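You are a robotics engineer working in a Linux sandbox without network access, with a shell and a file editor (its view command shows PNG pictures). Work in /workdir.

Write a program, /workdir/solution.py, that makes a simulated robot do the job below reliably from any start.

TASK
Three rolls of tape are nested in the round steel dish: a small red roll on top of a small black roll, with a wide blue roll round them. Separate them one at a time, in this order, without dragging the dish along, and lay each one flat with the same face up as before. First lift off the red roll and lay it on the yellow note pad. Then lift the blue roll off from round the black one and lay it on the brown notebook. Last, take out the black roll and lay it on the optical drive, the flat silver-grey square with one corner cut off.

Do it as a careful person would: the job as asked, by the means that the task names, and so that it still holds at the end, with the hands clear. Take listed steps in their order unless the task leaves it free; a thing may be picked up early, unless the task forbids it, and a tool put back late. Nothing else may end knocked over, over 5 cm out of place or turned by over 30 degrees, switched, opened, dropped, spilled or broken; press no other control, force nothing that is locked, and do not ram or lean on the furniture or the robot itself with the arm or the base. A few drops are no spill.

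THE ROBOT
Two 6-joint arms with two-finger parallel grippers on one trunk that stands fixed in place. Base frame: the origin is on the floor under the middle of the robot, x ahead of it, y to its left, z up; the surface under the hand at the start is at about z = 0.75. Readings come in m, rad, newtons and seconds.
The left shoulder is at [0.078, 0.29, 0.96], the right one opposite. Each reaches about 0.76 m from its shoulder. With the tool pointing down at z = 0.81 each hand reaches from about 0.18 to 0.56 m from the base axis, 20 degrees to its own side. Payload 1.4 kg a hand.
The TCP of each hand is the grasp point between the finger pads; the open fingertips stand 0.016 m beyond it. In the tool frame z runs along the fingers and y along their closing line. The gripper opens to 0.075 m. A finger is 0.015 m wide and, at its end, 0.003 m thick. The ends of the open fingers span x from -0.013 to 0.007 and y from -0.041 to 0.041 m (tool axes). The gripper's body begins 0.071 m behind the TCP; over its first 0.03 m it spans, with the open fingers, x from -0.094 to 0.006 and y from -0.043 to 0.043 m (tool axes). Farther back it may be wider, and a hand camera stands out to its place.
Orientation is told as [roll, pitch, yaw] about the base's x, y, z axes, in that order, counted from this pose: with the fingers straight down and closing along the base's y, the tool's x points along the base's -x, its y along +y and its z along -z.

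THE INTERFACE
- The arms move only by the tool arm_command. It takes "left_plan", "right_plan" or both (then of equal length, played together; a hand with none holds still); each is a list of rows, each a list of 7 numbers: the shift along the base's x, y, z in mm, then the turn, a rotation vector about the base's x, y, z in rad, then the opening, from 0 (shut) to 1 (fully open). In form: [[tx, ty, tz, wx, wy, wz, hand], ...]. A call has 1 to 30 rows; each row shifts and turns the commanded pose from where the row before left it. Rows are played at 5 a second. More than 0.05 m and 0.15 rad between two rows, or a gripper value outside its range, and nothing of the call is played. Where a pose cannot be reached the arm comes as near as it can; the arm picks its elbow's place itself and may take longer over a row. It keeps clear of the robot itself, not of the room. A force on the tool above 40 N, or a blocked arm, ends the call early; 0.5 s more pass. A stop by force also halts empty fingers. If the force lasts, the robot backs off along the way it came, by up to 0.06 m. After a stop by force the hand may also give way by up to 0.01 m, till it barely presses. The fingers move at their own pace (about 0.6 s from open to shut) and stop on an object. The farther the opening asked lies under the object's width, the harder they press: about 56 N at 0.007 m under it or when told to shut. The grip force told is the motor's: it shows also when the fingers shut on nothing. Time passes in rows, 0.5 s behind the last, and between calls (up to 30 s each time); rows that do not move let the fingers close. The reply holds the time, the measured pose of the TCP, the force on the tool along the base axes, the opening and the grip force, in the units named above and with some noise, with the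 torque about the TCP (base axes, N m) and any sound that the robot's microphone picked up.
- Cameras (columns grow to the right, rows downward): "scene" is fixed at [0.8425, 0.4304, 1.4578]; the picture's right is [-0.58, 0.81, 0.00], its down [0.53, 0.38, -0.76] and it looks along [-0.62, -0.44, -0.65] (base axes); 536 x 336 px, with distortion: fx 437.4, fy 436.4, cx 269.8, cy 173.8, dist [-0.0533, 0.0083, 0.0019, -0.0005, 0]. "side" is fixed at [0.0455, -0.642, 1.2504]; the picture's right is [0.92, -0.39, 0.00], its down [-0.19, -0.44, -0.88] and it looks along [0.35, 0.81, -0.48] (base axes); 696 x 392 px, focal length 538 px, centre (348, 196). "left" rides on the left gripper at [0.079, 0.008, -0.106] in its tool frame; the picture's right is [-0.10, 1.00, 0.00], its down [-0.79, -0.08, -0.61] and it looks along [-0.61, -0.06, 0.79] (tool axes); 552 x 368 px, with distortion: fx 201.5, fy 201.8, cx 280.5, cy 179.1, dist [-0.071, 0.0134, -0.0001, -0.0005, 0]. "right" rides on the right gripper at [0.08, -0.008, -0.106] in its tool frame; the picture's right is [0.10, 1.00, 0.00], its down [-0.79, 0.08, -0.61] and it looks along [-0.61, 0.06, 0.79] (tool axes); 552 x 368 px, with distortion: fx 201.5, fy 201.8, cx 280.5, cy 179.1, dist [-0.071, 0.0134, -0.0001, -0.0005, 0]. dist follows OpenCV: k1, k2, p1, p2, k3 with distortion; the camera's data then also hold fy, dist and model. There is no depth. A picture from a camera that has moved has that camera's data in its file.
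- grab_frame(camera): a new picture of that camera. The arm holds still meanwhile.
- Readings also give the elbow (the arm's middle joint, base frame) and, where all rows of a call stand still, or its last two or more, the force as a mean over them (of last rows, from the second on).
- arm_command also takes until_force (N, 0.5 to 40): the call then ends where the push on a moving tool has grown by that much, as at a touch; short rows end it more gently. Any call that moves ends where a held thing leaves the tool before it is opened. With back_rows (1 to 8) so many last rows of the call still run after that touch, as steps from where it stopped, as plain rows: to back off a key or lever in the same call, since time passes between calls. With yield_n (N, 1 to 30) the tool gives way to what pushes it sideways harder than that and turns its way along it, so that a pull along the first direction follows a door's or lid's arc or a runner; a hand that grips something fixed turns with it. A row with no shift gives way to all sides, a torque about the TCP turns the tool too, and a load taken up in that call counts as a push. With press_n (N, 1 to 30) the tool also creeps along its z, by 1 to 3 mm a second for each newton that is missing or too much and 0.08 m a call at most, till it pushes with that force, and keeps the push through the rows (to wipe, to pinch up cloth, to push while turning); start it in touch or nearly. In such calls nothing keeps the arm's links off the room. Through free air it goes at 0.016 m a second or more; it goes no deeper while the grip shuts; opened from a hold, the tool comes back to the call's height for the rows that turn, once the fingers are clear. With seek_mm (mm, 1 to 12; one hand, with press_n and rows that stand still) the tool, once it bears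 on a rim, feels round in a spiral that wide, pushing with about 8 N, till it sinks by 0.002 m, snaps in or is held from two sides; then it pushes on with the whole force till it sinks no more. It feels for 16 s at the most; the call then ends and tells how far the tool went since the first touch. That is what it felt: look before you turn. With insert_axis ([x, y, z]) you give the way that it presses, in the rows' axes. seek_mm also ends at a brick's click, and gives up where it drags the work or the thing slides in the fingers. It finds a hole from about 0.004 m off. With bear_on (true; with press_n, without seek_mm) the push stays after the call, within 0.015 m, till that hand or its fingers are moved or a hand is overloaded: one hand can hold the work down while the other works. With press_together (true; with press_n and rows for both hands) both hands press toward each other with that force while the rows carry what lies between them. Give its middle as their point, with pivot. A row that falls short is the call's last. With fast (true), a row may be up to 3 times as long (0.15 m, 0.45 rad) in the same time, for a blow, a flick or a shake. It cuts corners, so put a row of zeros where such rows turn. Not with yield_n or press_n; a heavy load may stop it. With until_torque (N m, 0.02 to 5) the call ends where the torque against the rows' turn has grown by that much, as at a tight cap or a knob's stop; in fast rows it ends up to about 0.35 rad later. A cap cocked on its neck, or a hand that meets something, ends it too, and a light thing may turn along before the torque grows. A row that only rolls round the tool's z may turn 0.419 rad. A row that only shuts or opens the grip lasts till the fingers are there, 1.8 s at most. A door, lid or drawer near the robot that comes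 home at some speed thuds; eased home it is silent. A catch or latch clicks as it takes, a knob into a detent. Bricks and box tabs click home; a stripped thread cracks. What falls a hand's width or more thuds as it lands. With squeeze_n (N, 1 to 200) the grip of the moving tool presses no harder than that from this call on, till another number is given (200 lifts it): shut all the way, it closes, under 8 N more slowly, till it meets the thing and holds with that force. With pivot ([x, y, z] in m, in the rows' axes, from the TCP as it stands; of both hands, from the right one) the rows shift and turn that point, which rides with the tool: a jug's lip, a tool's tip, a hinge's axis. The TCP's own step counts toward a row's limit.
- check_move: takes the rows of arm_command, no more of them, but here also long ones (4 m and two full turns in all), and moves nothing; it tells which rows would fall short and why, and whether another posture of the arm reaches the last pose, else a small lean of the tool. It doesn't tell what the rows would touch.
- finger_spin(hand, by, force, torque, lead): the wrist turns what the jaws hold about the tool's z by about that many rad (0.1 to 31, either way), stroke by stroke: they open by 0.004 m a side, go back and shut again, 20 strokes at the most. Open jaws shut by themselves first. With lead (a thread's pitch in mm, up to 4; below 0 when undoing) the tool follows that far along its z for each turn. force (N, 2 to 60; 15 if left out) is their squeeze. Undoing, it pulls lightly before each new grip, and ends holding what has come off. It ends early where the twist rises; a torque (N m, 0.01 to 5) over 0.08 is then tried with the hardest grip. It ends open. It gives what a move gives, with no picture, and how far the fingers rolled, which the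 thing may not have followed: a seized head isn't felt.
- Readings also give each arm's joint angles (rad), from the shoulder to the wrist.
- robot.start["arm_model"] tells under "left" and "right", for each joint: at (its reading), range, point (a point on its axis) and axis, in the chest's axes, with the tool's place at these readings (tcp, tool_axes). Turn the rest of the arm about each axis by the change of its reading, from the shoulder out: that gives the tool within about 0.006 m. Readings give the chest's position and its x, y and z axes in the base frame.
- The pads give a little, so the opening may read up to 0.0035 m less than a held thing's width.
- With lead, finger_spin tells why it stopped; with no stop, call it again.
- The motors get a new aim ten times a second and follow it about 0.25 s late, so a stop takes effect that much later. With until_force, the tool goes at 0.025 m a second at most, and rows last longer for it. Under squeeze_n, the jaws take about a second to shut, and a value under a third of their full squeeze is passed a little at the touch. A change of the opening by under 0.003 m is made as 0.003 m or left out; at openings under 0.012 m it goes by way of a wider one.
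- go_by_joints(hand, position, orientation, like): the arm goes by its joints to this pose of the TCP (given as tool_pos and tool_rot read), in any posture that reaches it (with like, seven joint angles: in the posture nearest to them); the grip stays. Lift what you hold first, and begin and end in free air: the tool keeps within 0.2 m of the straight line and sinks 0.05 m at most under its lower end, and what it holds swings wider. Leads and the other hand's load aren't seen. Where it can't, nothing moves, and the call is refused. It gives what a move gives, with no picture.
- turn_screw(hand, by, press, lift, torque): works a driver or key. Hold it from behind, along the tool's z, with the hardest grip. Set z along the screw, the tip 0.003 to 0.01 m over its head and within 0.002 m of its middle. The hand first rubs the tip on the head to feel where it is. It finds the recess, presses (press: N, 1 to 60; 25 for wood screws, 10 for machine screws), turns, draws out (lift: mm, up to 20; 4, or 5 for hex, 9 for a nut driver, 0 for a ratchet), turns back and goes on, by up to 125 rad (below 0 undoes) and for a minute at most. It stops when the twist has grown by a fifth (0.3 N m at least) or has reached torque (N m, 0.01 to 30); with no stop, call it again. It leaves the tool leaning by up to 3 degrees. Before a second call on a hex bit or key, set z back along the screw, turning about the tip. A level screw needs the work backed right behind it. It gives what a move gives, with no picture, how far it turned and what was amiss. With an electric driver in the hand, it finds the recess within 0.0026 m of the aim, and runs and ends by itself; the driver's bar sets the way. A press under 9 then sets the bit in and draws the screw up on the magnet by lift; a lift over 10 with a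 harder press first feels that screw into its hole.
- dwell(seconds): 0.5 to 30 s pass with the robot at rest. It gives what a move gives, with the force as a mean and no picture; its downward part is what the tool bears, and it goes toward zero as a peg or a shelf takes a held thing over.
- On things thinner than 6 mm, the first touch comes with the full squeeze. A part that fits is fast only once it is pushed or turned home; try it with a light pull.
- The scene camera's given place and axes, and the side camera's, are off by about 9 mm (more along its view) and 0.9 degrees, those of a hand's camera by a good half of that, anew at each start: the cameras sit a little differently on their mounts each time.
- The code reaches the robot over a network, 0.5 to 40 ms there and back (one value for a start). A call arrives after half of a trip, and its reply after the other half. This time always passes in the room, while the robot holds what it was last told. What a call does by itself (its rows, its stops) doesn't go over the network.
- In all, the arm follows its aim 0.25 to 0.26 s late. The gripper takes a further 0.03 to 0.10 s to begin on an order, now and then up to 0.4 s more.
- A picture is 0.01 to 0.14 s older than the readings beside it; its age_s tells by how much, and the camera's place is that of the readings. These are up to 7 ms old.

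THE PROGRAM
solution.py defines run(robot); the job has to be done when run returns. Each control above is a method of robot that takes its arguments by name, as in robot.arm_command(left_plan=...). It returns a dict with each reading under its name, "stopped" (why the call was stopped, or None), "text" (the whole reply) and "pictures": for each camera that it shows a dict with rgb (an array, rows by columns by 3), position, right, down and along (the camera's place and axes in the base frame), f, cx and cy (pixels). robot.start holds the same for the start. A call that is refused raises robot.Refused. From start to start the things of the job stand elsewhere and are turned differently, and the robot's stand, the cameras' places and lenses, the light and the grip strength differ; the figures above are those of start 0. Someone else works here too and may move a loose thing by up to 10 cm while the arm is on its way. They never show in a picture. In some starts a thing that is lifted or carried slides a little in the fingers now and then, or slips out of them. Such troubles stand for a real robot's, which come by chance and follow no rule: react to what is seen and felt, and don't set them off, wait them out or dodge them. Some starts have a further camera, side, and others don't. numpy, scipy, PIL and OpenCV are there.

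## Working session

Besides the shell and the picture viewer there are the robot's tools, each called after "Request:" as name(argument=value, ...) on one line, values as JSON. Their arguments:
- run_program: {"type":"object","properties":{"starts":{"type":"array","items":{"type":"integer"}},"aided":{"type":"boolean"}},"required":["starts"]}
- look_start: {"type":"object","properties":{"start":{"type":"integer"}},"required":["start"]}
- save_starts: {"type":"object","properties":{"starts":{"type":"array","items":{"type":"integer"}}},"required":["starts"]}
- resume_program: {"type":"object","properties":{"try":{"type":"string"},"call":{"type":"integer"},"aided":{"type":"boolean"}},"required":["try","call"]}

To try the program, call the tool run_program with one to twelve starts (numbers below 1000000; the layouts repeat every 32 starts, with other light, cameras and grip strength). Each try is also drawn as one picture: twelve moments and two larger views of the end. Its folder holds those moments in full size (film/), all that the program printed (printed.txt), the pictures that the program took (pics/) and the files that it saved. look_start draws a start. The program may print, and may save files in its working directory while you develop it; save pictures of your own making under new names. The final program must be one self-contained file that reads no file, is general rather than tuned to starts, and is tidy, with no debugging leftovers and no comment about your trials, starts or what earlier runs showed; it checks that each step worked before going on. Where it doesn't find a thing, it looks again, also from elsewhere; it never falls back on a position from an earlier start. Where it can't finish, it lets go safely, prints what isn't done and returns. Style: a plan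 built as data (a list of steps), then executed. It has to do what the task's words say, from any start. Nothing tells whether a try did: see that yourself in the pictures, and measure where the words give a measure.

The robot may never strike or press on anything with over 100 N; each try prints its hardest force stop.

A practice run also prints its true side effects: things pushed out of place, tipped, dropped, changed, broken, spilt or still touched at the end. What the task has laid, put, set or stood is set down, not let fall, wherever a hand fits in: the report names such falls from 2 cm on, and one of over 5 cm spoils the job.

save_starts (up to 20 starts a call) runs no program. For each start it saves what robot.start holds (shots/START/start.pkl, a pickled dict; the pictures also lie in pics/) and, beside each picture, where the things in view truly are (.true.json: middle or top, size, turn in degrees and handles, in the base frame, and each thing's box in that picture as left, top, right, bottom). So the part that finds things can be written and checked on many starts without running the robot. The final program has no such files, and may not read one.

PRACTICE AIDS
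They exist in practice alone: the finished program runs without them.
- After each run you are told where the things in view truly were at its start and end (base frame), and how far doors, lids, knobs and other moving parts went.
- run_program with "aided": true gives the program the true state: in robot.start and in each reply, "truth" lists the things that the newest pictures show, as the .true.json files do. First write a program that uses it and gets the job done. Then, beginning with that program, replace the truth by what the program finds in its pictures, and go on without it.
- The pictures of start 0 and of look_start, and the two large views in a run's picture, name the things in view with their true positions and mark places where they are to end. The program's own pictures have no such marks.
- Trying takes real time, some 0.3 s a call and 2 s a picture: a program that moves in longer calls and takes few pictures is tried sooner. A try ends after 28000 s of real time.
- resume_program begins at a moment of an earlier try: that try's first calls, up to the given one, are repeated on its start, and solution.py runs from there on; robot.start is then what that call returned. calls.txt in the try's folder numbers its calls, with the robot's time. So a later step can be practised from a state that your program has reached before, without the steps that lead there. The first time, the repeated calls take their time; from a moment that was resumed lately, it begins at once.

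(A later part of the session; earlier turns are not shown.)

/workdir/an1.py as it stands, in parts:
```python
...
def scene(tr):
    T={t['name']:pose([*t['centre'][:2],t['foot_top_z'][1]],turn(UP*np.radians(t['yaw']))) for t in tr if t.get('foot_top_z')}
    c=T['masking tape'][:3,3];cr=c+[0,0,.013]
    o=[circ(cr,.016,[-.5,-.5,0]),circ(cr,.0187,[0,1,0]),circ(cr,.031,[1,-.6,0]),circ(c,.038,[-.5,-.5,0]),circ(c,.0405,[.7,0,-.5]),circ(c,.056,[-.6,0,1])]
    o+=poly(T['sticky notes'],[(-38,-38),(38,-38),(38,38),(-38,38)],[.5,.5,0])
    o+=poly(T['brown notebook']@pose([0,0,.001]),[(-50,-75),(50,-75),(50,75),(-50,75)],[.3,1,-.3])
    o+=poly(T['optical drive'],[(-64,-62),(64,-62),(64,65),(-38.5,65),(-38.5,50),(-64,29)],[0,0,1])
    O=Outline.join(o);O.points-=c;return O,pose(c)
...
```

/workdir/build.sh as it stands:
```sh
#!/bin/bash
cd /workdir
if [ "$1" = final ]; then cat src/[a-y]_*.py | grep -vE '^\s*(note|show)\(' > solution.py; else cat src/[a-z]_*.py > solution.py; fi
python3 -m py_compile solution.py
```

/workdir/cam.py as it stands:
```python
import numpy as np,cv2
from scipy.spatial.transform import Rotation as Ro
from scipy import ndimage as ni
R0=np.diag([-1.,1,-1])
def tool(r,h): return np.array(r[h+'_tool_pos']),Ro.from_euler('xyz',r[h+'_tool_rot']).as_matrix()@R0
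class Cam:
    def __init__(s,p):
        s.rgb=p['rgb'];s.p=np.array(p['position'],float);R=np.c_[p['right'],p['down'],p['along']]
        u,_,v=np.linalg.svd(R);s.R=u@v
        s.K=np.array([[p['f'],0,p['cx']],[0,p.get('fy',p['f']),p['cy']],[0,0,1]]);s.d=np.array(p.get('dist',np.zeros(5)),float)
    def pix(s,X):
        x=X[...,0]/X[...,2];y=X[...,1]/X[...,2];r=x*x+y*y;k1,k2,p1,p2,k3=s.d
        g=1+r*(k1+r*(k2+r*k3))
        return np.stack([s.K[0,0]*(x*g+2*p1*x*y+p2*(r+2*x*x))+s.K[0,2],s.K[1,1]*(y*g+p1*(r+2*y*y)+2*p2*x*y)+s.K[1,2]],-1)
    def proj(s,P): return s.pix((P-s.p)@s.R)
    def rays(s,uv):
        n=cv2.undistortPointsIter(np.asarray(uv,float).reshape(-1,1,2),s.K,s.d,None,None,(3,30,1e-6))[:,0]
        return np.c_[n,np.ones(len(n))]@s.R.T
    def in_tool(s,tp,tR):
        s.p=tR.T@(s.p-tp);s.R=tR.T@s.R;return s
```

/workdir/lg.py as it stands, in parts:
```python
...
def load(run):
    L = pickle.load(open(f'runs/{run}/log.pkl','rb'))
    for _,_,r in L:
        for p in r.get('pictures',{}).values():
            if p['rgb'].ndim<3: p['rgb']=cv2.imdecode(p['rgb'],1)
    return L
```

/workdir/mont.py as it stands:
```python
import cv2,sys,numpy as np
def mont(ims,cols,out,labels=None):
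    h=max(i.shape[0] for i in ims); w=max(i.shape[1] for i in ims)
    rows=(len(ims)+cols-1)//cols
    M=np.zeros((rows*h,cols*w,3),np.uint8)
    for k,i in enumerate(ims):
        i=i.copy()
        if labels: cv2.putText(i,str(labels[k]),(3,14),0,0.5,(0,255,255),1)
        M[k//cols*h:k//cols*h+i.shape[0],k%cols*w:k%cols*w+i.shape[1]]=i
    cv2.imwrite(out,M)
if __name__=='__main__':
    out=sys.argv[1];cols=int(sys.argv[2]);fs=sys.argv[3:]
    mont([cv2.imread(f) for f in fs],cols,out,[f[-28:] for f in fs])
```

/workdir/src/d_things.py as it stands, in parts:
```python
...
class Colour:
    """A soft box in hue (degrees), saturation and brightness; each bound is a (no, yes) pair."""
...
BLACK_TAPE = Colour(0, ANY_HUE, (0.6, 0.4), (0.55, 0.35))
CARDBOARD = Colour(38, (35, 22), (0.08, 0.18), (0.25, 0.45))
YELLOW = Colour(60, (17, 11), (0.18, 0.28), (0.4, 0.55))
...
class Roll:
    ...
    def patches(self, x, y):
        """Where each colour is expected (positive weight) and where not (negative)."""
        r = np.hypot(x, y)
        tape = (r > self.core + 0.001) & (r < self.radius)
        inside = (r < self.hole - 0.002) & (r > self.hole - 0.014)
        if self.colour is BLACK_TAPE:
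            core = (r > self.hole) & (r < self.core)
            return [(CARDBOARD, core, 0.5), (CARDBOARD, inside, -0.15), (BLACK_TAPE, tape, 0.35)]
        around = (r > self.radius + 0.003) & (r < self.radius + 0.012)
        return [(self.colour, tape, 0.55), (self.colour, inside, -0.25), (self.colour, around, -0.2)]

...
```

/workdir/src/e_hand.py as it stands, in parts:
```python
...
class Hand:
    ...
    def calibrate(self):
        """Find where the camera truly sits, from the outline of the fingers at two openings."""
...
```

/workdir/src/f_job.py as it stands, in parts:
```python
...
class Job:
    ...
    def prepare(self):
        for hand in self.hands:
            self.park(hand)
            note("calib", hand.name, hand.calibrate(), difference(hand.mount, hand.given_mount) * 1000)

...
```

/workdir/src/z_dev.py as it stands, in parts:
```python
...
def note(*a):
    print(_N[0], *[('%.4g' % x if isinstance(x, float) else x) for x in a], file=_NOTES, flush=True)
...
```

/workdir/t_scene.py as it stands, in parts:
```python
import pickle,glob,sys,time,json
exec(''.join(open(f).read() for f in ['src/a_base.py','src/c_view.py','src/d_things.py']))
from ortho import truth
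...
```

View /workdir/runs/006_start0/film.png

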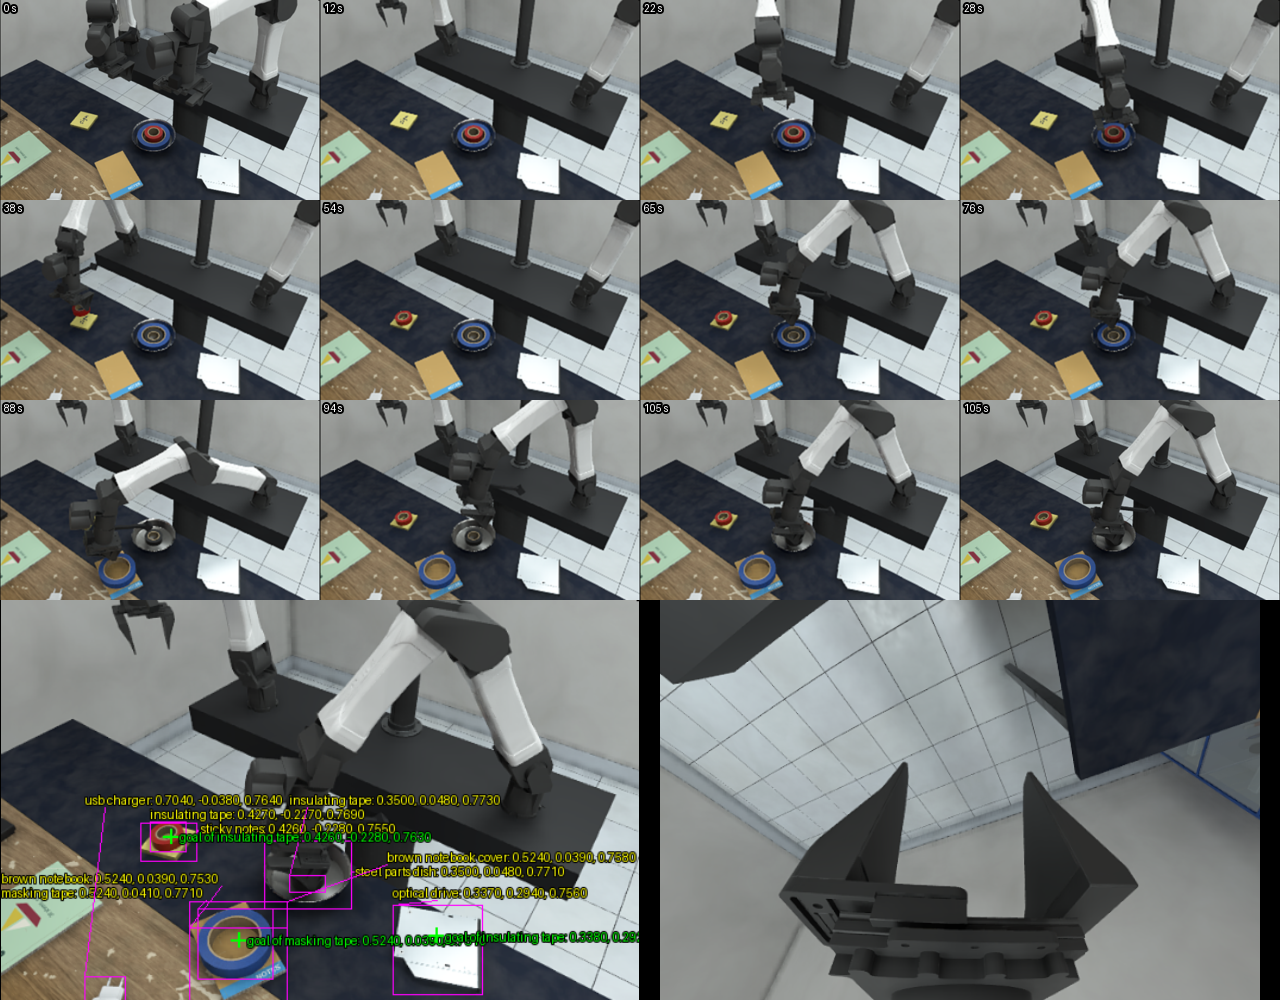

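```bash
cd /workdir; python3 - <<'E'
import re
p='src/d_things.py'; s=open(p).read()
s=s.replace("CARDBOARD = Colour(38, (35, 22), (0.08, 0.18), (0.25, 0.45))","CARDBOARD = Colour(38, (35, 22), (0.08, 0.18), (0.08, 0.18))")
s=s.replace("return [(CARDBOARD, core, 0.5), (CARDBOARD, inside, -0.15), (BLACK_TAPE, tape, 0.35)]","return [(CARDBOARD, core, 0.45), (CARDBOARD, tape, -0.25), (BLACK_TAPE, tape, 0.3)]")
open(p,'w').write(s)
p='src/f_job.py'; s=open(p).read()
s=s.replace("""            note("calib", hand.name, hand.calibrate(), difference""","""            quality = hand.calibrate()
            note("calib", hand.name, quality, difference""")
open(p,'w').write(s)
E
./build.sh
```

```text
(no output)
```

Request:
run_program(starts=[0,1,2,3,4,5,6,7])

```text
start 0: the program ran to its end; ended at 39 s after 32 calls; force stops 0; side effects: insulating tape is still touched; picture: runs/007_start0/film.png
truly, at the start (base frame, m): insulating tape middle [0.35, 0.048, 0.792], turned -90.0 degrees; sticky notes middle [0.426, -0.228, 0.755], turned -162.0 degrees; masking tape middle [0.35, 0.048, 0.776], turned -90.0 degrees; brown notebook middle [0.524, 0.039, 0.753], turned 156.0 degrees; insulating tape middle [0.35, 0.048, 0.773], turned -90.0 degrees; optical drive middle [0.337, 0.294, 0.756], turned -157.0 degrees; steel parts dish middle [0.35, 0.048, 0.771], turned -90.0 degrees; brown notebook cover middle [0.524, 0.039, 0.758], turned to -0.0 degrees (shut 0.0, open 180.0)
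truly, at the end (base frame, m): insulating tape middle [0.424, -0.229, 0.811], turned -129.0 degrees; sticky notes middle [0.426, -0.228, 0.755], turned -162.0 degrees; masking tape middle [0.35, 0.048, 0.776], turned -90.0 degrees; brown notebook middle [0.524, 0.039, 0.753], turned 156.0 degrees; insulating tape middle [0.35, 0.048, 0.773], turned -90.0 degrees; optical drive middle [0.337, 0.294, 0.756], turned -157.0 degrees; green notebook cover middle [0.689, -0.286, 0.757], turned to -0.0 degrees (shut 0.0, open 180.0); green notebook middle [0.689, -0.285, 0.753], turned -94.0 degrees; steel parts dish middle [0.35, 0.048, 0.771], turned -90.0 degrees; brown notebook cover middle [0.524, 0.039, 0.758], turned to -0.0 degrees (shut 0.0, open 180.0); usb charger middle [0.704, -0.038, 0.764], turned 124.0 degrees; black usb plug middle [0.811, -0.138, 0.753], turned 178.0 degrees; mobile phone middle [0.784, -0.415, 0.754], turned -90.0 degrees; laptop battery middle [0.62, -0.6, 0.759], turned -85.0 degrees; small white plug middle [0.834, -0.181, 0.753], turned 64.0 degrees
truly, parts that move: brown notebook cover turns from 0 (shut) to 180 (open) degrees: -0 at the start, -0 to -0 on the way, -0 at the end; green notebook cover turns from 0 (shut) to 180 (open) degrees: -0 at the start, -0 to -0 on the way, -0 at the end
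Not done: the red roll is not in the hand

start 1: the program ran to its end; ended at 90 s after 85 calls; force stops 0; side effects: masking tape is still touched; picture: runs/007_start1/film.png
truly, at the start (base frame, m): insulating tape middle [0.389, 0.01, 0.792], turned -90.0 degrees; sticky notes middle [0.438, -0.195, 0.755], turned 165.0 degrees; masking tape middle [0.389, 0.01, 0.776], turned -90.0 degrees; brown notebook middle [0.559, 0.01, 0.753], turned 0.0 degrees; insulating tape middle [0.389, 0.01, 0.773], turned -90.0 degrees; optical drive middle [0.381, 0.254, 0.756], turned -80.0 degrees; steel parts dish middle [0.389, 0.01, 0.771], turned -90.0 degrees; brown notebook cover middle [0.56, 0.01, 0.758], turned to -0.0 degrees (shut 0.0, open 180.0)
truly, at the end (base frame, m): insulating tape middle [0.439, -0.194, 0.769], turned -116.0 degrees; sticky notes middle [0.438, -0.195, 0.755], turned 165.0 degrees; masking tape middle [0.541, 0.017, 0.775], turned -77.0 degrees; brown notebook middle [0.559, 0.01, 0.753], turned 0.0 degrees; insulating tape middle [0.389, 0.01, 0.773], turned -90.0 degrees; optical drive middle [0.381, 0.254, 0.756], turned -80.0 degrees; brown notebook cover middle [0.56, 0.01, 0.758], turned to -0.0 degrees (shut 0.0, open 180.0); steel parts dish middle [0.389, 0.01, 0.771], turned -90.0 degrees; usb charger middle [0.704, -0.038, 0.764], turned 124.0 degrees; white usb plug middle [0.742, -0.013, 0.764], turned 124.0 degrees; green notebook middle [0.689, -0.285, 0.753], turned -94.0 degrees; green notebook cover middle [0.689, -0.286, 0.757], turned to -0.0 degrees (shut 0.0, open 180.0); white charging cable middle [0.855, 0.003, 0.753]; black usb cable middle [0.861, -0.078, 0.752]; crumpled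 tissue middle [0.767, 0.264, 0.76]; cross head screwdriver middle [0.717, 0.357, 0.758], turned -102.0 degrees
truly, parts that move: brown notebook cover turns from 0 (shut) to 180 (open) degrees: -0 at the start, -0 to -0 on the way, -0 at the end; green notebook cover turns from 0 (shut) to 180 (open) degrees: -0 at the start, -0 to -0 on the way, -0 at the end
Not done: the brown notebook is not where it was

start 2: the program ran to its end; ended at 130 s after 118 calls; force stops 0; side effects: none; picture: runs/007_start2/film.png
truly, at the start (base frame, m): insulating tape middle [0.4, -0.13, 0.792], turned -90.0 degrees; sticky notes middle [0.421, -0.301, 0.755], turned 36.0 degrees; masking tape middle [0.4, -0.13, 0.776], turned -90.0 degrees; brown notebook middle [0.6, -0.037, 0.753], turned 99.0 degrees; insulating tape middle [0.4, -0.13, 0.773], turned -90.0 degrees; optical drive middle [0.534, 0.122, 0.756], turned 105.0 degrees; steel parts dish middle [0.4, -0.13, 0.771], turned -90.0 degrees; brown notebook cover middle [0.6, -0.037, 0.758], turned to -0.0 degrees (shut 0.0, open 180.0)
truly, at the end (base frame, m): insulating tape middle [0.42, -0.3, 0.769], turned -118.0 degrees; sticky notes middle [0.421, -0.301, 0.755], turned 36.0 degrees; masking tape middle [0.6, -0.038, 0.771], turned -104.0 degrees; brown notebook middle [0.6, -0.037, 0.753], turned 99.0 degrees; insulating tape middle [0.54, 0.121, 0.772], turned -59.0 degrees; optical drive middle [0.534, 0.122, 0.756], turned 105.0 degrees
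truly, parts that move: brown notebook cover turns from 0 (shut) to 180 (open) degrees: -0 at the start, -0 to -0 on the way, -0 at the end; green notebook cover turns from 0 (shut) to 180 (open) degrees: -0 at the start, -0 to -0 on the way, -0 at the end; laptop lid turns from 0 (shut) to 130 (open) degrees: -0 at the start, -0 to -0 on the way, -0 at the end

start 3: the program ran to its end; ended at 98 s after 88 calls; force stops 0; side effects: none; picture: runs/007_start3/film.png
truly, at the start (base frame, m): insulating tape middle [0.35, 0.017, 0.792], turned -90.0 degrees; sticky notes middle [0.457, -0.177, 0.755], turned -47.0 degrees; masking tape middle [0.35, 0.017, 0.776], turned -90.0 degrees; brown notebook middle [0.543, 0.021, 0.753], turned -65.0 degrees; insulating tape middle [0.35, 0.017, 0.773], turned -90.0 degrees; optical drive middle [0.338, 0.213, 0.756], turned 103.0 degrees; steel parts dish middle [0.35, 0.017, 0.771], turned -90.0 degrees; brown notebook cover middle [0.543, 0.02, 0.758], turned to -0.0 degrees (shut 0.0, open 180.0); cross head screwdriver middle [0.717, 0.257, 0.758], turned -102.0 degrees
truly, at the end (base frame, m): insulating tape middle [0.456, -0.178, 0.769], turned -117.0 degrees; sticky notes middle [0.457, -0.177, 0.755], turned -47.0 degrees; masking tape middle [0.547, 0.029, 0.771], turned -87.0 degrees; brown notebook middle [0.543, 0.021, 0.753], turned -65.0 degrees; insulating tape middle [0.35, 0.017, 0.773], turned -90.0 degrees; optical drive middle [0.338, 0.213, 0.756], turned 103.0 degrees; steel parts dish middle [0.35, 0.017, 0.771], turned -90.0 degrees; brown notebook cover middle [0.543, 0.02, 0.758], turned to -0.0 degrees (shut 0.0, open 180.0); usb charger middle [0.704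, -0.138, 0.764], turned 124.0 degrees
truly, parts that move: brown notebook cover turns from 0 (shut) to 180 (open) degrees: -0 at the start, -0 to -0 on the way, -0 at the end; green notebook cover turns from 0 (shut) to 180 (open) degrees: -0 at the start, -0 to -0 on the way, -0 at the end
Not done: the black roll is not where it was

start 4: the program ran to its end; ended at 109 s after 105 calls; force stops 0; side effects: none; picture: runs/007_start4/film.png
truly, at the start (base frame, m): insulating tape middle [0.4, -0.12, 0.792], turned -90.0 degrees; sticky notes middle [0.458, -0.352, 0.755], turned -140.0 degrees; masking tape middle [0.4, -0.12, 0.776], turned -90.0 degrees; brown notebook middle [0.6, -0.098, 0.753], turned 38.0 degrees; insulating tape middle [0.4, -0.12, 0.773], turned -90.0 degrees; optical drive middle [0.393, 0.073, 0.756], turned -176.0 degrees; steel parts dish middle [0.4, -0.12, 0.771], turned -90.0 degrees; brown notebook cover middle [0.6, -0.098, 0.758], turned to -0.0 degrees (shut 0.0, open 180.0)
truly, at the end (base frame, m): insulating tape middle [0.453, -0.348, 0.769], turned -125.0 degrees; sticky notes middle [0.458, -0.352, 0.755], turned -140.0 degrees; masking tape middle [0.593, -0.069, 0.771], turned -138.0 degrees; brown notebook middle [0.6, -0.098, 0.753], turned 38.0 degrees; insulating tape middle [0.393, 0.074, 0.772], turned -69.0 degrees; optical drive middle [0.393, 0.073, 0.756], turned -176.0 degrees
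truly, parts that move: brown notebook cover turns from 0 (shut) to 180 (open) degrees: -0 at the start, -0 to -0 on the way, -0 at the end; green notebook cover turns from 0 (shut) to 180 (open) degrees: -0 at the start, -0 to -0 on the way, -0 at the end

start 5: the program ran to its end; ended at 35 s after 29 calls; force stops 0; side effects: insulating tape is still touched; picture: runs/007_start5/film.png
truly, at the start (base frame, m): insulating tape middle [0.35, -0.131, 0.792], turned -90.0 degrees; sticky notes middle [0.47, -0.397, 0.755], turned 6.0 degrees; masking tape middle [0.35, -0.131, 0.776], turned -90.0 degrees; brown notebook middle [0.537, -0.112, 0.753], turned 160.0 degrees; insulating tape middle [0.35, -0.131, 0.773], turned -90.0 degrees; optical drive middle [0.538, 0.1, 0.756], turned 50.0 degrees; steel parts dish middle [0.35, -0.131, 0.771], turned -90.0 degrees; brown notebook cover middle [0.537, -0.112, 0.758], turned to -0.0 degrees (shut 0.0, open 180.0); green notebook cover middle [0.689, -0.336, 0.757], turned to -0.0 degrees (shut 0.0, open 180.0); green notebook middle [0.689, -0.335, 0.753], turned -94.0 degrees
truly, at the end (base frame, m): insulating tape middle [0.469, -0.398, 0.816], turned -134.0 degrees; sticky notes middle [0.47, -0.397, 0.755], turned 6.0 degrees; masking tape middle [0.35, -0.131, 0.776], turned -90.0 degrees; brown notebook middle [0.537, -0.112, 0.753], turned 160.0 degrees; insulating tape middle [0.35, -0.131, 0.773], turned -90.0 degrees; optical drive middle [0.538, 0.1, 0.756], turned 50.0 degrees; green notebook cover middle [0.689, -0.336, 0.757], turned to -0.0 degrees (shut 0.0, open 180.0); green notebook middle [0.689, -0.335, 0.753], turned -94.0 degrees; steel parts dish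 middle [0.35, -0.131, 0.771], turned -90.0 degrees; brown notebook cover middle [0.537, -0.112, 0.758], turned to -0.0 degrees (shut 0.0, open 180.0); laptop battery middle [0.62, -0.65, 0.759], turned -85.0 degrees; mobile phone middle [0.784, -0.465, 0.754], turned -90.0 degrees; usb charger middle [0.704, -0.088, 0.764], turned 124.0 degrees; black usb plug middle [0.811, -0.188, 0.753], turned 178.0 degrees; small white plug middle [0.834, -0.231, 0.753], turned 64.0 degrees; white usb plug middle [0.742, -0.063, 0.764], turned 124.0 degrees
truly, parts that move: brown notebook cover turns from 0 (shut) to 180 (open) degrees: -0 at the start, -0 to -0 on the way, -0 at the end; green notebook cover turns from 0 (shut) to 180 (open) degrees: -0 at the start, -0 to -0 on the way, -0 at the end
Not done: the red roll is not in the hand

start 6: the program ran to its end; ended at 38 s after 34 calls; force stops 0; side effects: insulating tape is still touched; picture: runs/007_start6/film.png
truly, at the start (base frame, m): insulating tape middle [0.35, -0.116, 0.792], turned -90.0 degrees; sticky notes middle [0.448, -0.308, 0.755], turned 142.0 degrees; masking tape middle [0.35, -0.116, 0.776], turned -90.0 degrees; brown notebook middle [0.507, -0.096, 0.753], turned 172.0 degrees; insulating tape middle [0.35, -0.116, 0.773], turned -90.0 degrees; optical drive middle [0.314, 0.107, 0.756], turned -2.0 degrees; steel parts dish middle [0.35, -0.116, 0.771], turned -90.0 degrees; brown notebook cover middle [0.506, -0.096, 0.758], turned to -0.0 degrees (shut 0.0, open 180.0); green notebook cover middle [0.689, -0.286, 0.757], turned to -0.0 degrees (shut 0.0, open 180.0); green notebook middle [0.689, -0.285, 0.753], turned -94.0 degrees; laptop battery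 middle [0.62, -0.6, 0.759], turned -85.0 degrees
truly, at the end (base frame, m): insulating tape middle [0.451, -0.308, 0.794], turned -125.0 degrees; sticky notes middle [0.448, -0.308, 0.755], turned 142.0 degrees; masking tape middle [0.35, -0.116, 0.776], turned -90.0 degrees; brown notebook middle [0.507, -0.096, 0.753], turned 172.0 degrees; insulating tape middle [0.35, -0.116, 0.773], turned -90.0 degrees; optical drive middle [0.314, 0.107, 0.756], turned -2.0 degrees; steel parts dish middle [0.35, -0.116, 0.771], turned -90.0 degrees; brown notebook cover middle [0.506, -0.096, 0.758], turned to -0.0 degrees (shut 0.0, open 180.0); green notebook cover middle [0.689, -0.286, 0.757], turned to -0.0 degrees (shut 0.0, open 180.0); green notebook middle [0.689, -0.285, 0.753], turned -94.0 degrees; laptop battery middle [0.62, -0.6, 0.759], turned -85.0 degrees; mobile phone middle [0.784, -0.415, 0.754], turned -90.0 degrees; usb charger middle [0.704, -0.038, 0.764], turned 124.0 degrees
truly, parts that move: brown notebook cover turns from 0 (shut) to 180 (open) degrees: -0 at the start, -0 to -0 on the way, -0 at the end; green notebook cover turns from 0 (shut) to 180 (open) degrees: -0 at the start, -0 to -0 on the way, -0 at the end
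Not done: the red roll is not in the hand

start 7: the program ran to its end; ended at 122 s after 110 calls; force stops 0; side effects: none; picture: runs/007_start7/film.png
truly, at the start (base frame, m): insulating tape middle [0.4, -0.146, 0.792], turned -90.0 degrees; sticky notes middle [0.486, -0.329, 0.755], turned 133.0 degrees; masking tape middle [0.4, -0.146, 0.776], turned -90.0 degrees; brown notebook middle [0.544, -0.151, 0.753], turned -4.0 degrees; insulating tape middle [0.4, -0.146, 0.773], turned -90.0 degrees; optical drive middle [0.589, 0.062, 0.756], turned 100.0 degrees; steel parts dish middle [0.4, -0.146, 0.771], turned -90.0 degrees; brown notebook cover middle [0.544, -0.151, 0.758], turned to -0.0 degrees (shut 0.0, open 180.0)
truly, at the end (base frame, m): insulating tape middle [0.487, -0.33, 0.769], turned -119.0 degrees; sticky notes middle [0.486, -0.329, 0.755], turned 133.0 degrees; masking tape middle [0.542, -0.151, 0.771], turned -92.0 degrees; brown notebook middle [0.544, -0.151, 0.753], turned -4.0 degrees; insulating tape middle [0.591, 0.064, 0.772], turned -61.0 degrees; optical drive middle [0.589, 0.062, 0.756], turned 100.0 degrees
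truly, parts that move: brown notebook cover turns from 0 (shut) to 180 (open) degrees: -0 at the start, -0 to -0 on the way, -0 at the end; green notebook cover turns from 0 (shut) to 180 (open) degrees: -0 at the start, -0 to -0 on the way, -0 at the end
```

```bash
cd /workdir; for s in 0 5 6; do echo == $s; tail -n 9 runs/007_start$s/notes.txt; done; echo == 1; tail -n 22 runs/007_start1/notes.txt; echo == 3; tail -n 22 runs/007_start3/notes.txt; echo == 4; grep -A22 'grip blue' runs/007_start4/notes.txt | tail -n 3;  grep -B14 'laid' runs/007_start4/notes.txt | sed -n 16,34p
```

```text
== 0
20 miss [-0.5  -0.25 -0.08] [ 0.99 -0.36  0.  ]
22   see red roll [0.98 0.96 0.7 ]
22 down [-1.15  0.52 -1.92]
23 shut 0.0598
24   see red roll [0.88 0.97 0.52]
24 held [-3.67  0.08  6.63] [14.86 -0.19] 0.0598
26   see red roll [0.88 0.96 0.71]
26 held [-3.67  0.08  6.65] [14.81 -0.17] 0.0598
28   see red roll None
== 5
17 miss [-0.43  0.47  0.44] [-1.19 -0.6  -0.  ]
19   see red roll [1.   0.95 0.66]
19 down [2.31 1.04 2.27]
20 shut 0.0607
21   see red roll [0.88 0.97 0.59]
21 held [-5.86  0.16  2.82] [14.49  0.36] 0.0607
23   see red roll [0.88 0.92 0.75]
23 held [-5.86  0.13  2.84] [14.34  0.44] 0.0607
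25   see red roll None
== 6
23   see red roll [0.88 0.96 0.82]
23 held [-4.62  0.18  5.18] [14.88 -0.72] 0.0608
25   see red roll [0.88 0.92 0.86]
25 held [-4.68  0.14  5.3 ] [14.42 -0.64] 0.0608
27   see red roll [0.88 0.75 0.43]
27 held [-3.77  0.23  4.43] [14.9  -0.75] 0.0608
27   see yellow note pad [0.64 0.98 0.94]
27 support [ 1.93 -7.33 -2.18] [ 0.45 -0.31  0.76] [ 1.34 -0.64  0.  ]
30   see red roll None
== 1
57   see blue roll [0.89 0.88 0.9 ]
57 miss [ 0.24 -1.66 -0.48] [ 0.34 -3.39 -0.01]
62   see blue roll [0.89 0.86 0.87]
62 miss [-0.2  -1.77 -1.32] [ 0.35 -3.33 -0.01]
65   see blue roll [0.89 0.87 0.91]
65 miss [ 1.   -1.06  0.25] [ 0.3  -3.34 -0.  ]
70   see blue roll [0.89 0.86 0.88]
70 miss [-0.22 -0.78 -0.07] [ 0.25 -3.37 -0.  ]
72   see blue roll [0.77 0.81 0.78]
72 down [-0.32 -1.27  0.89]
73 shut 0.0156
74   see blue roll [0.73 0.84 0.86]
74 held [ -3.38 -45.88   1.47] [24.94 -0.25] 0.0156
76   see blue roll [0.74 0.83 0.71]
76 held [ -3.34 -45.75   1.4 ] [25.09 -0.13] 0.0156
78   see blue roll [0.73 0.76 0.71]
78 held [ -3.46 -45.9    1.34] [24.69 -0.18] 0.0156
78   see brown notebook [0.41 0.79 0.88]
78 support [-26.43  20.19 -26.64] [0.54 0.02 0.73] [-2.44 -3.91  0.08]
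81   see blue roll [0.74 0.85 0.78]
81 held [ -3.45 -45.85   1.31] [24.63 -0.17] 0.0156
81   see brown notebook None
== 3
64 held [ -4.36 -45.87   2.12] [14.83 -0.08] 0.0158
66   see blue roll [0.7  0.9  0.82]
66 held [ -4.39 -45.89   2.31] [14.87 -0.15] 0.0158
66   see brown notebook [0.42 0.87 0.78]
66 support [ 26.25 -28.76  11.27] [ 0.57 -0.    0.78] [ 2.52  1.29 -0.  ]
69   see blue roll [0.73 0.77 0.74]
69 held [ -4.41 -45.93   4.82] [16.94  0.02] 0.0151
69   see brown notebook [0.52 0.59 0.83]
69 support [-14.95  21.17  -1.66] [0.55 0.02 0.77] [ 2.38  1.31 -0.  ]
74   see blue roll [0.72 0.9  0.82]
74 held [ -4.4  -45.91   4.82] [17.1  -0.03] 0.0151
74   see brown notebook [0.62 0.71 0.68]
74 support [-9.37 -3.22 -7.33] [0.54 0.01 0.77] [ 2.5   1.44 -0.01]
75    !! 88.8 ["stopped in row 3 (left hand): the force on the tool changed by as much as was asked; the commanded pose now lies on the row's line, as far along as the tool got"]
75 touch [  1.42 -11.75 -12.1 ]
76   see blue roll [0.72 0.9  0.82]
76 held [ -4.48 -46.02   4.96] [17.12 -0.08] 0.0151
80   see blue roll [1.   0.9  0.97]
80 laid [13.71  0.81 28.58]
82   see black roll [1.   0.94 0.98]
82 grip black roll left 1.849 -45.64 [-3.55  0.    2.75] 15
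84   see black roll None
== 4
67 held [ -2.95 -46.05   5.4 ] [17.23 -1.51] 0.0178
67   see brown notebook [0.41 0.96 0.83]
67 support [ -5.07 -31.62   2.76] [ 0.6  -0.1   0.76] [-2.57 -1.74  0.01]
--
57 support [ 2.16 -0.67 -1.67] [ 0.6  -0.1   0.76] [-2.56 -1.91  0.01]
62   see blue roll [0.72 0.82 0.73]
62 held [ -3.3  -46.39   4.69] [20.65  0.03] 0.018
62   see brown notebook [0.27 0.89 0.86]
62 support [ 1.83 35.51  0.17] [ 0.6  -0.07  0.76] [-2.5  -1.91  0.  ]
67   see blue roll [0.72 0.81 0.81]
67 held [ -2.95 -46.05   5.4 ] [17.23 -1.51] 0.0178
67   see brown notebook [0.41 0.96 0.83]
67 support [ -5.07 -31.62   2.76] [ 0.6  -0.1   0.76] [-2.57 -1.74  0.01]
68    !! 71.2 ["stopped in row 4 (right hand): the force on the tool changed by as much as was asked; the commanded pose now lies on the row's line, as far along as the tool got"]
68 touch [ -1.51 -26.81   2.38]
69   see blue roll [0.72 0.8  0.81]
69 held [ -3.   -46.04   5.35] [17.73 -1.51] 0.0178
73   see blue roll [1.   0.84 0.92]
73 laid [-3.82 26.71 22.76]
--
93   see optical drive [0.64 0.92 0.83]
93 support [ 0.46 -1.95 -0.54] [0.39 0.07 0.77] [-1.67 -1.59  0.  ]
```

```bash
cd /workdir; ls runs/007_start1/ov runs/007_start3/ov | tr '\n' ' '; python3 mont.py v/m.png 2 runs/007_start0/ov/028_red.jpg runs/007_start6/ov/030_red.jpg runs/007_start1/ov/078_brown.jpg runs/007_start3/ov/066_brown.jpg runs/007_start3/ov/084_black.jpg runs/007_start4/ov/062_brown.jpg
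```

```text
runs/007_start1/ov: 014_red.jpg 016_red.jpg 020_red.jpg 022_red.jpg 024_red.jpg 026_red.jpg 028_red.jpg 028_yellow.jpg 030_red.jpg 030_yellow.jpg 034_red.jpg 034_yellow.jpg 036_red.jpg 040_red.jpg 045_blue.jpg 047_blue.jpg 052_blue.jpg 057_blue.jpg 062_blue.jpg 065_blue.jpg 070_blue.jpg 072_blue.jpg 074_blue.jpg 076_blue.jpg 078_blue.jpg 078_brown.jpg 081_blue.jpg 081_brown.jpg  runs/007_start3/ov: 014_red.jpg 016_red.jpg 020_red.jpg 024_red.jpg 026_red.jpg 028_red.jpg 030_red.jpg 032_red.jpg 032_yellow.jpg 036_red.jpg 036_yellow.jpg 040_red.jpg 040_yellow.jpg 042_red.jpg 046_red.jpg 051_blue.jpg 053_blue.jpg 058_blue.jpg 060_blue.jpg 062_blue.jpg 064_blue.jpg 066_blue.jpg 066_brown.jpg 069_blue.jpg 069_brown.jpg 074_blue.jpg 074_brown.jpg 076_blue.jpg 080_blue.jpg 082_black.jpg 084_black.jpg 
```

View /workdir/v/m.png

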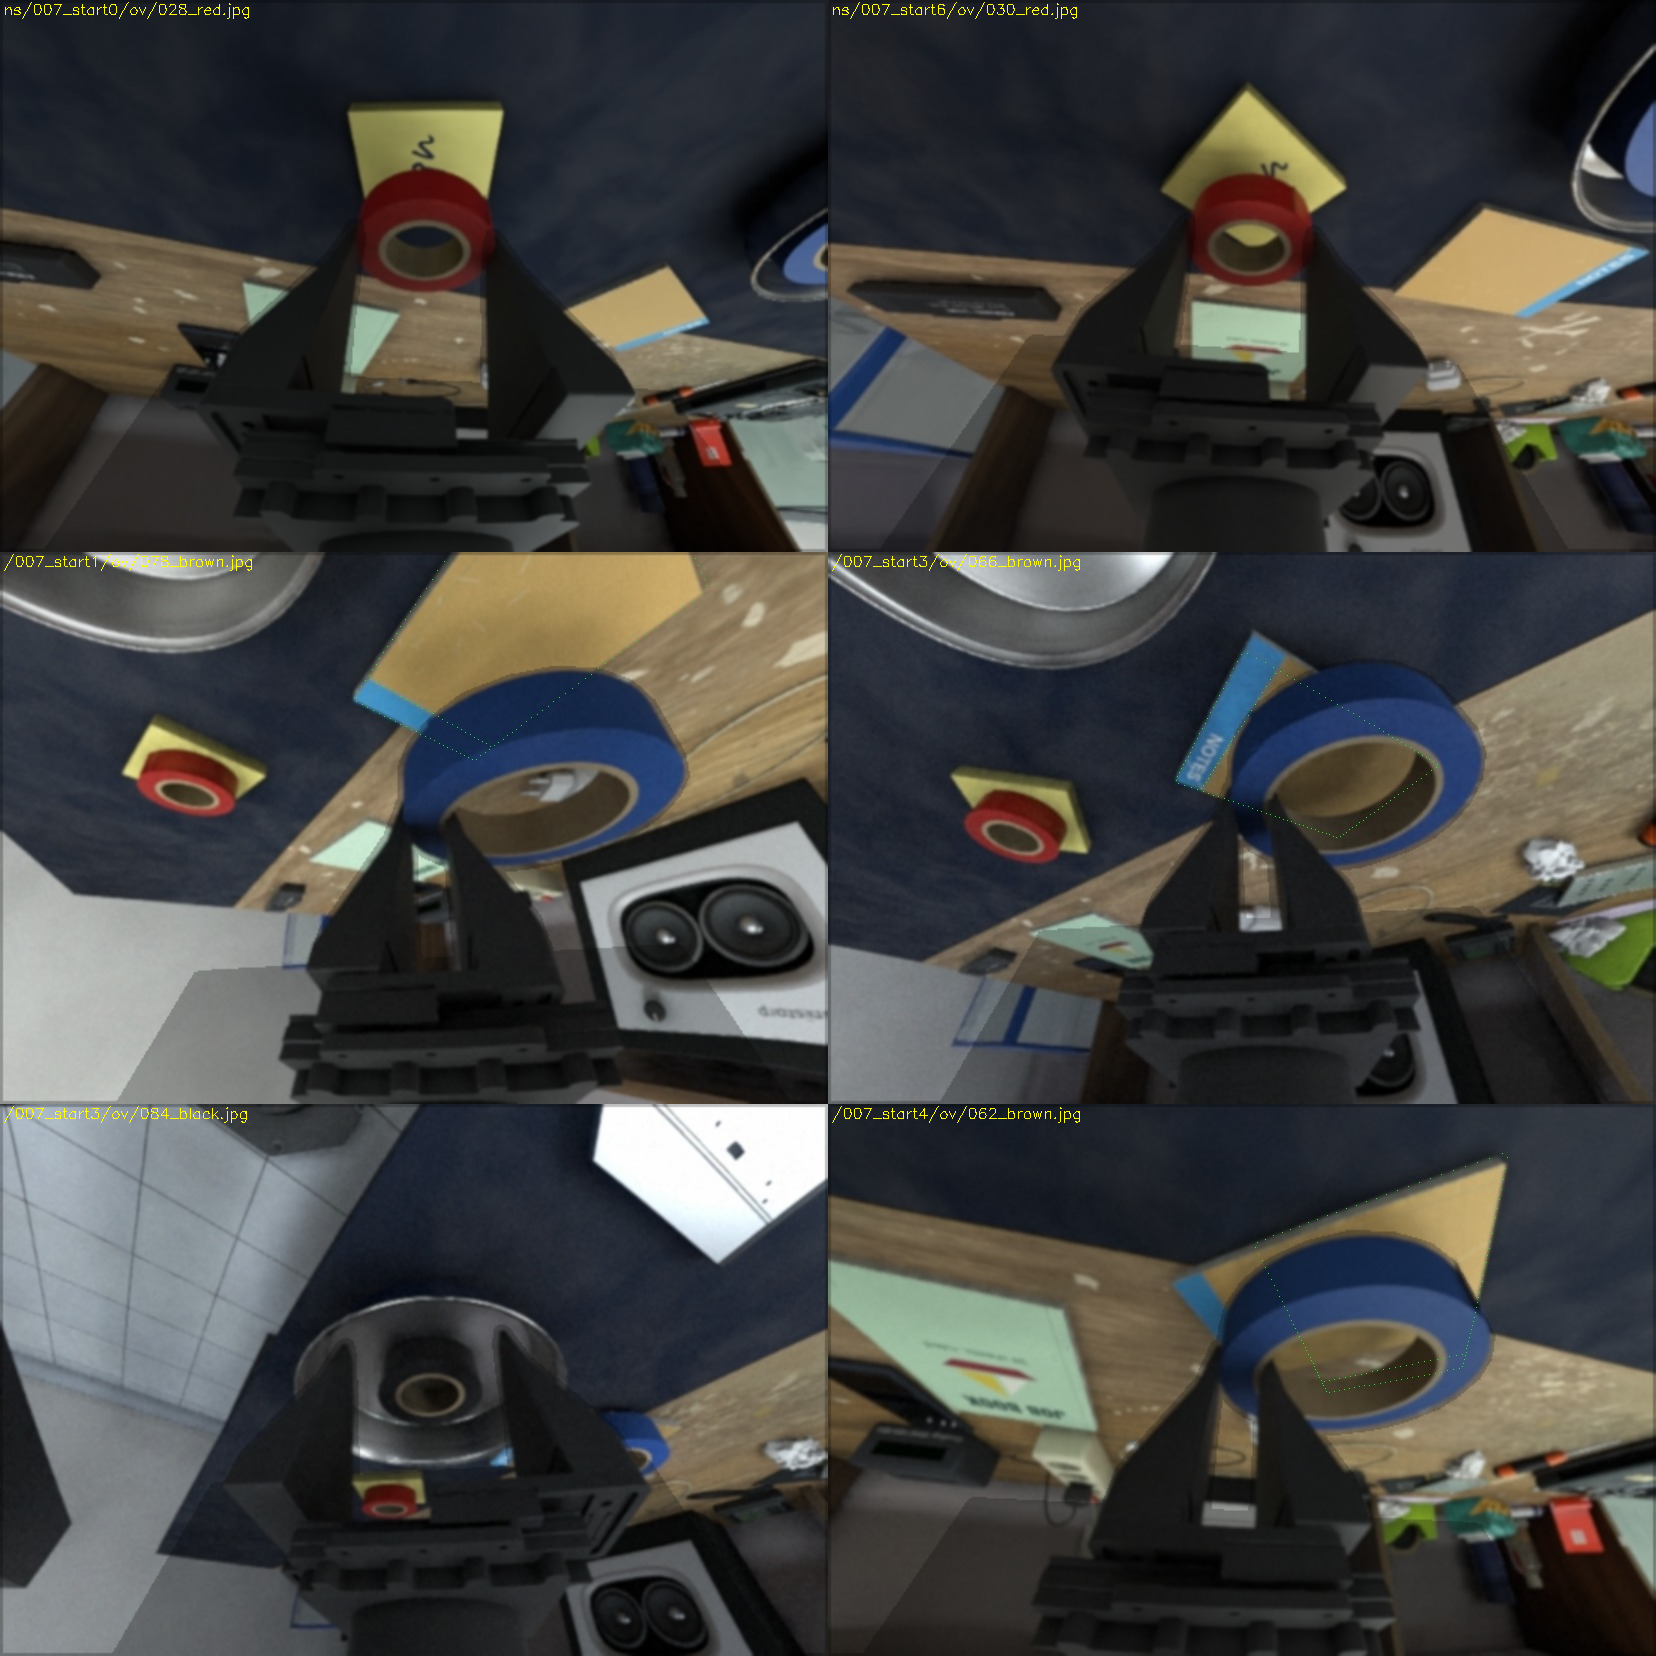

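```bash
cd /workdir; cat ortho.py | head -30; ls shots/0 shots/0/pics; python3 - <<'E'
import json,glob,collections
Z=collections.defaultdict(set)
for s in range(40):
    for f in glob.glob(f'shots/{s}/pics/*scene.true.json'):
        d=json.load(open(f))
        for t in (d if isinstance(d,list) else d.get('things',d)):
            if s==0: print(t)
            if 'middle' in t: Z[t['name']].add((t['middle'][2],tuple(t.get('size',()))))
for k,v in Z.items(): print(k,sorted(v)[:4])
E
```

```text
import pickle,json,glob
from cam import *
from mont import mont
def truth(s):
    th={}
    for f in glob.glob(f'shots/{s}/pics/*.true.json'):
        for t in json.load(open(f))['things']: th[t['name']]=t
    return th
def patch(C,c,yaw,z,half=.11,res=.002):
    a=np.arange(-half,half,res);X,Y=np.meshgrid(a,-a);R=Ro.from_euler('z',yaw,degrees=True).as_matrix()
    P=np.stack([X,Y,0*X],-1)@R.T+[c[0],c[1],z];uv=C.proj(P).astype(np.float32)
    return cv2.remap(C.rgb[...,::-1].copy(),uv[...,0],uv[...,1],cv2.INTER_LINEAR)
if __name__=='__main__':
    ims=[]
    for s in range(40):
        d=pickle.load(open(f'shots/{s}/start.pkl','rb'));T=truth(s);C=Cam(d['pictures']['scene'])
        for n in ('sticky notes','brown notebook','optical drive','steel parts dish'):
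            t=T[n];ims.append(patch(C,t['centre'],t['yaw'],t['foot_top_z'][1],.1))
    mont(ims,16,'v/a.png')
    L=pickle.load(open('runs/005_start1/log.pkl','rb'));ims=[]
    T=truth(1)
    for t,c,r,g in L:
        if c and t in T: ims.append(patch(Cam(g['pictures'][c]),T[t]['centre'],T[t]['yaw'],T[t]['foot_top_z'][1],.1,.0005))
    mont(ims[:4],4,'v/b.png')
shots/0:
pics
start.pkl

shots/0/pics:
000_left.json
000_left.png
000_left.true.json
000_right.json
000_right.png
000_right.true.json
000_scene.json
000_scene.png
000_scene.true.json
000_side.json
000_side.png
000_side.true.json
{'name': 'insulating tape', 'centre': [0.35, 0.048, 0.792], 'size': [0.062, 0.062, 0.019], 'yaw': -90.0, 'tilt': 0, 'foot_top_z': [0.783, 0.802], 'box': [242, 211, 272, 239]}
{'name': 'sticky notes', 'centre': [0.426, -0.228, 0.755], 'size': [0.076, 0.076, 0.01], 'yaw': -162.0, 'tilt': 0, 'foot_top_z': [0.75, 0.76], 'box': [117, 187, 164, 219]}
{'name': 'masking tape', 'centre': [0.35, 0.048, 0.776], 'size': [0.112, 0.112, 0.025], 'yaw': -90.0, 'tilt': 0, 'foot_top_z': [0.764, 0.789], 'box': [230, 207, 285, 253]}
{'name': 'brown notebook', 'centre': [0.524, 0.039, 0.753], 'size': [0.1, 0.15, 0.007], 'yaw': 156.0, 'tilt': 0, 'foot_top_z': [0.75, 0.757], 'box': [158, 275, 240, 338]}
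{'name': 'insulating tape', 'centre': [0.35, 0.048, 0.773], 'size': [0.062, 0.062, 0.019], 'yaw': -90.0, 'tilt': 0, 'foot_top_z': [0.764, 0.783], 'box': [242, 221, 272, 240]}
{'name': 'optical drive', 'centre': [0.337, 0.294, 0.756], 'size': [0.129, 0.13, 0.013], 'yaw': -157.0, 'tilt': 0, 'foot_top_z': [0.75, 0.763], 'box': [329, 256, 404, 331]}
{'name': 'steel parts dish', 'centre': [0.35, 0.048, 0.771], 'size': [0.15, 0.146, 0.042], 'yaw': -90.0, 'tilt': 0, 'foot_top_z': [0.75, 0.792], 'box': [221, 199, 294, 259]}
{'name': 'brown notebook cover', 'centre': [0.524, 0.039, 0.758], 'handles': [[0.478, 0.059, 0.758]], 'moves': 'turns', 'axis': [0.4, 0.92, 0.0], 'pivot': [0.57, 0.019, 0.757], 'now': -0.0, 'shut_open': [0.0, 180.0], 'box': [158, 253, 240, 336]}
```

```bash
cd /workdir; python3 - <<'E'
import json,glob,collections
Z=collections.defaultdict(set); P=collections.defaultdict(list)
for s in range(40):
    seen=set()
    for f in glob.glob(f'shots/{s}/pics/*.true.json'):
        for t in json.load(open(f))['things']:
            if 'foot_top_z' in t:
                Z[t['name']].add((tuple(t['foot_top_z']),tuple(t.get('size',()))))
                if t['name'] not in seen: P[t['name']].append(t['centre'][:2]); seen.add(t['name'])
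import numpy as np
for k,v in Z.items(): print(k,sorted(v)[:3], np.min(P[k],0), np.max(P[k],0))
E
```

```text
insulating tape [((0.764, 0.783), (0.062, 0.062, 0.019)), ((0.783, 0.802), (0.062, 0.062, 0.019))] [ 0.35  -0.271] [0.511 0.182]
sticky notes [((0.75, 0.76), (0.076, 0.076, 0.01))] [ 0.356 -0.517] [ 0.595 -0.057]
masking tape [((0.764, 0.789), (0.112, 0.112, 0.025))] [ 0.35  -0.271] [0.511 0.182]
brown notebook [((0.75, 0.757), (0.1, 0.15, 0.007))] [ 0.507 -0.282] [0.681 0.241]
optical drive [((0.75, 0.763), (0.129, 0.13, 0.013))] [ 0.314 -0.098] [0.643 0.481]
steel parts dish [((0.75, 0.792), (0.15, 0.146, 0.042))] [ 0.35  -0.271] [0.511 0.182]
cross head screwdriver [((0.749, 0.768), (0.02, 0.018, 0.147))] [0.717 0.257] [0.717 0.357]
green notebook [((0.75, 0.756), (0.15, 0.2, 0.006))] [ 0.689 -0.385] [ 0.739 -0.285]
laptop battery [((0.75, 0.768), (0.209, 0.056, 0.018))] [ 0.62 -0.6 ] [ 0.62 -0.6 ]
usb charger [((0.75, 0.778), (0.042, 0.028, 0.081))] [ 0.704 -0.138] [ 0.754 -0.038]
white usb plug [((0.76, 0.767), (0.013, 0.007, 0.031))] [ 0.742 -0.013] [ 0.742 -0.013]
```

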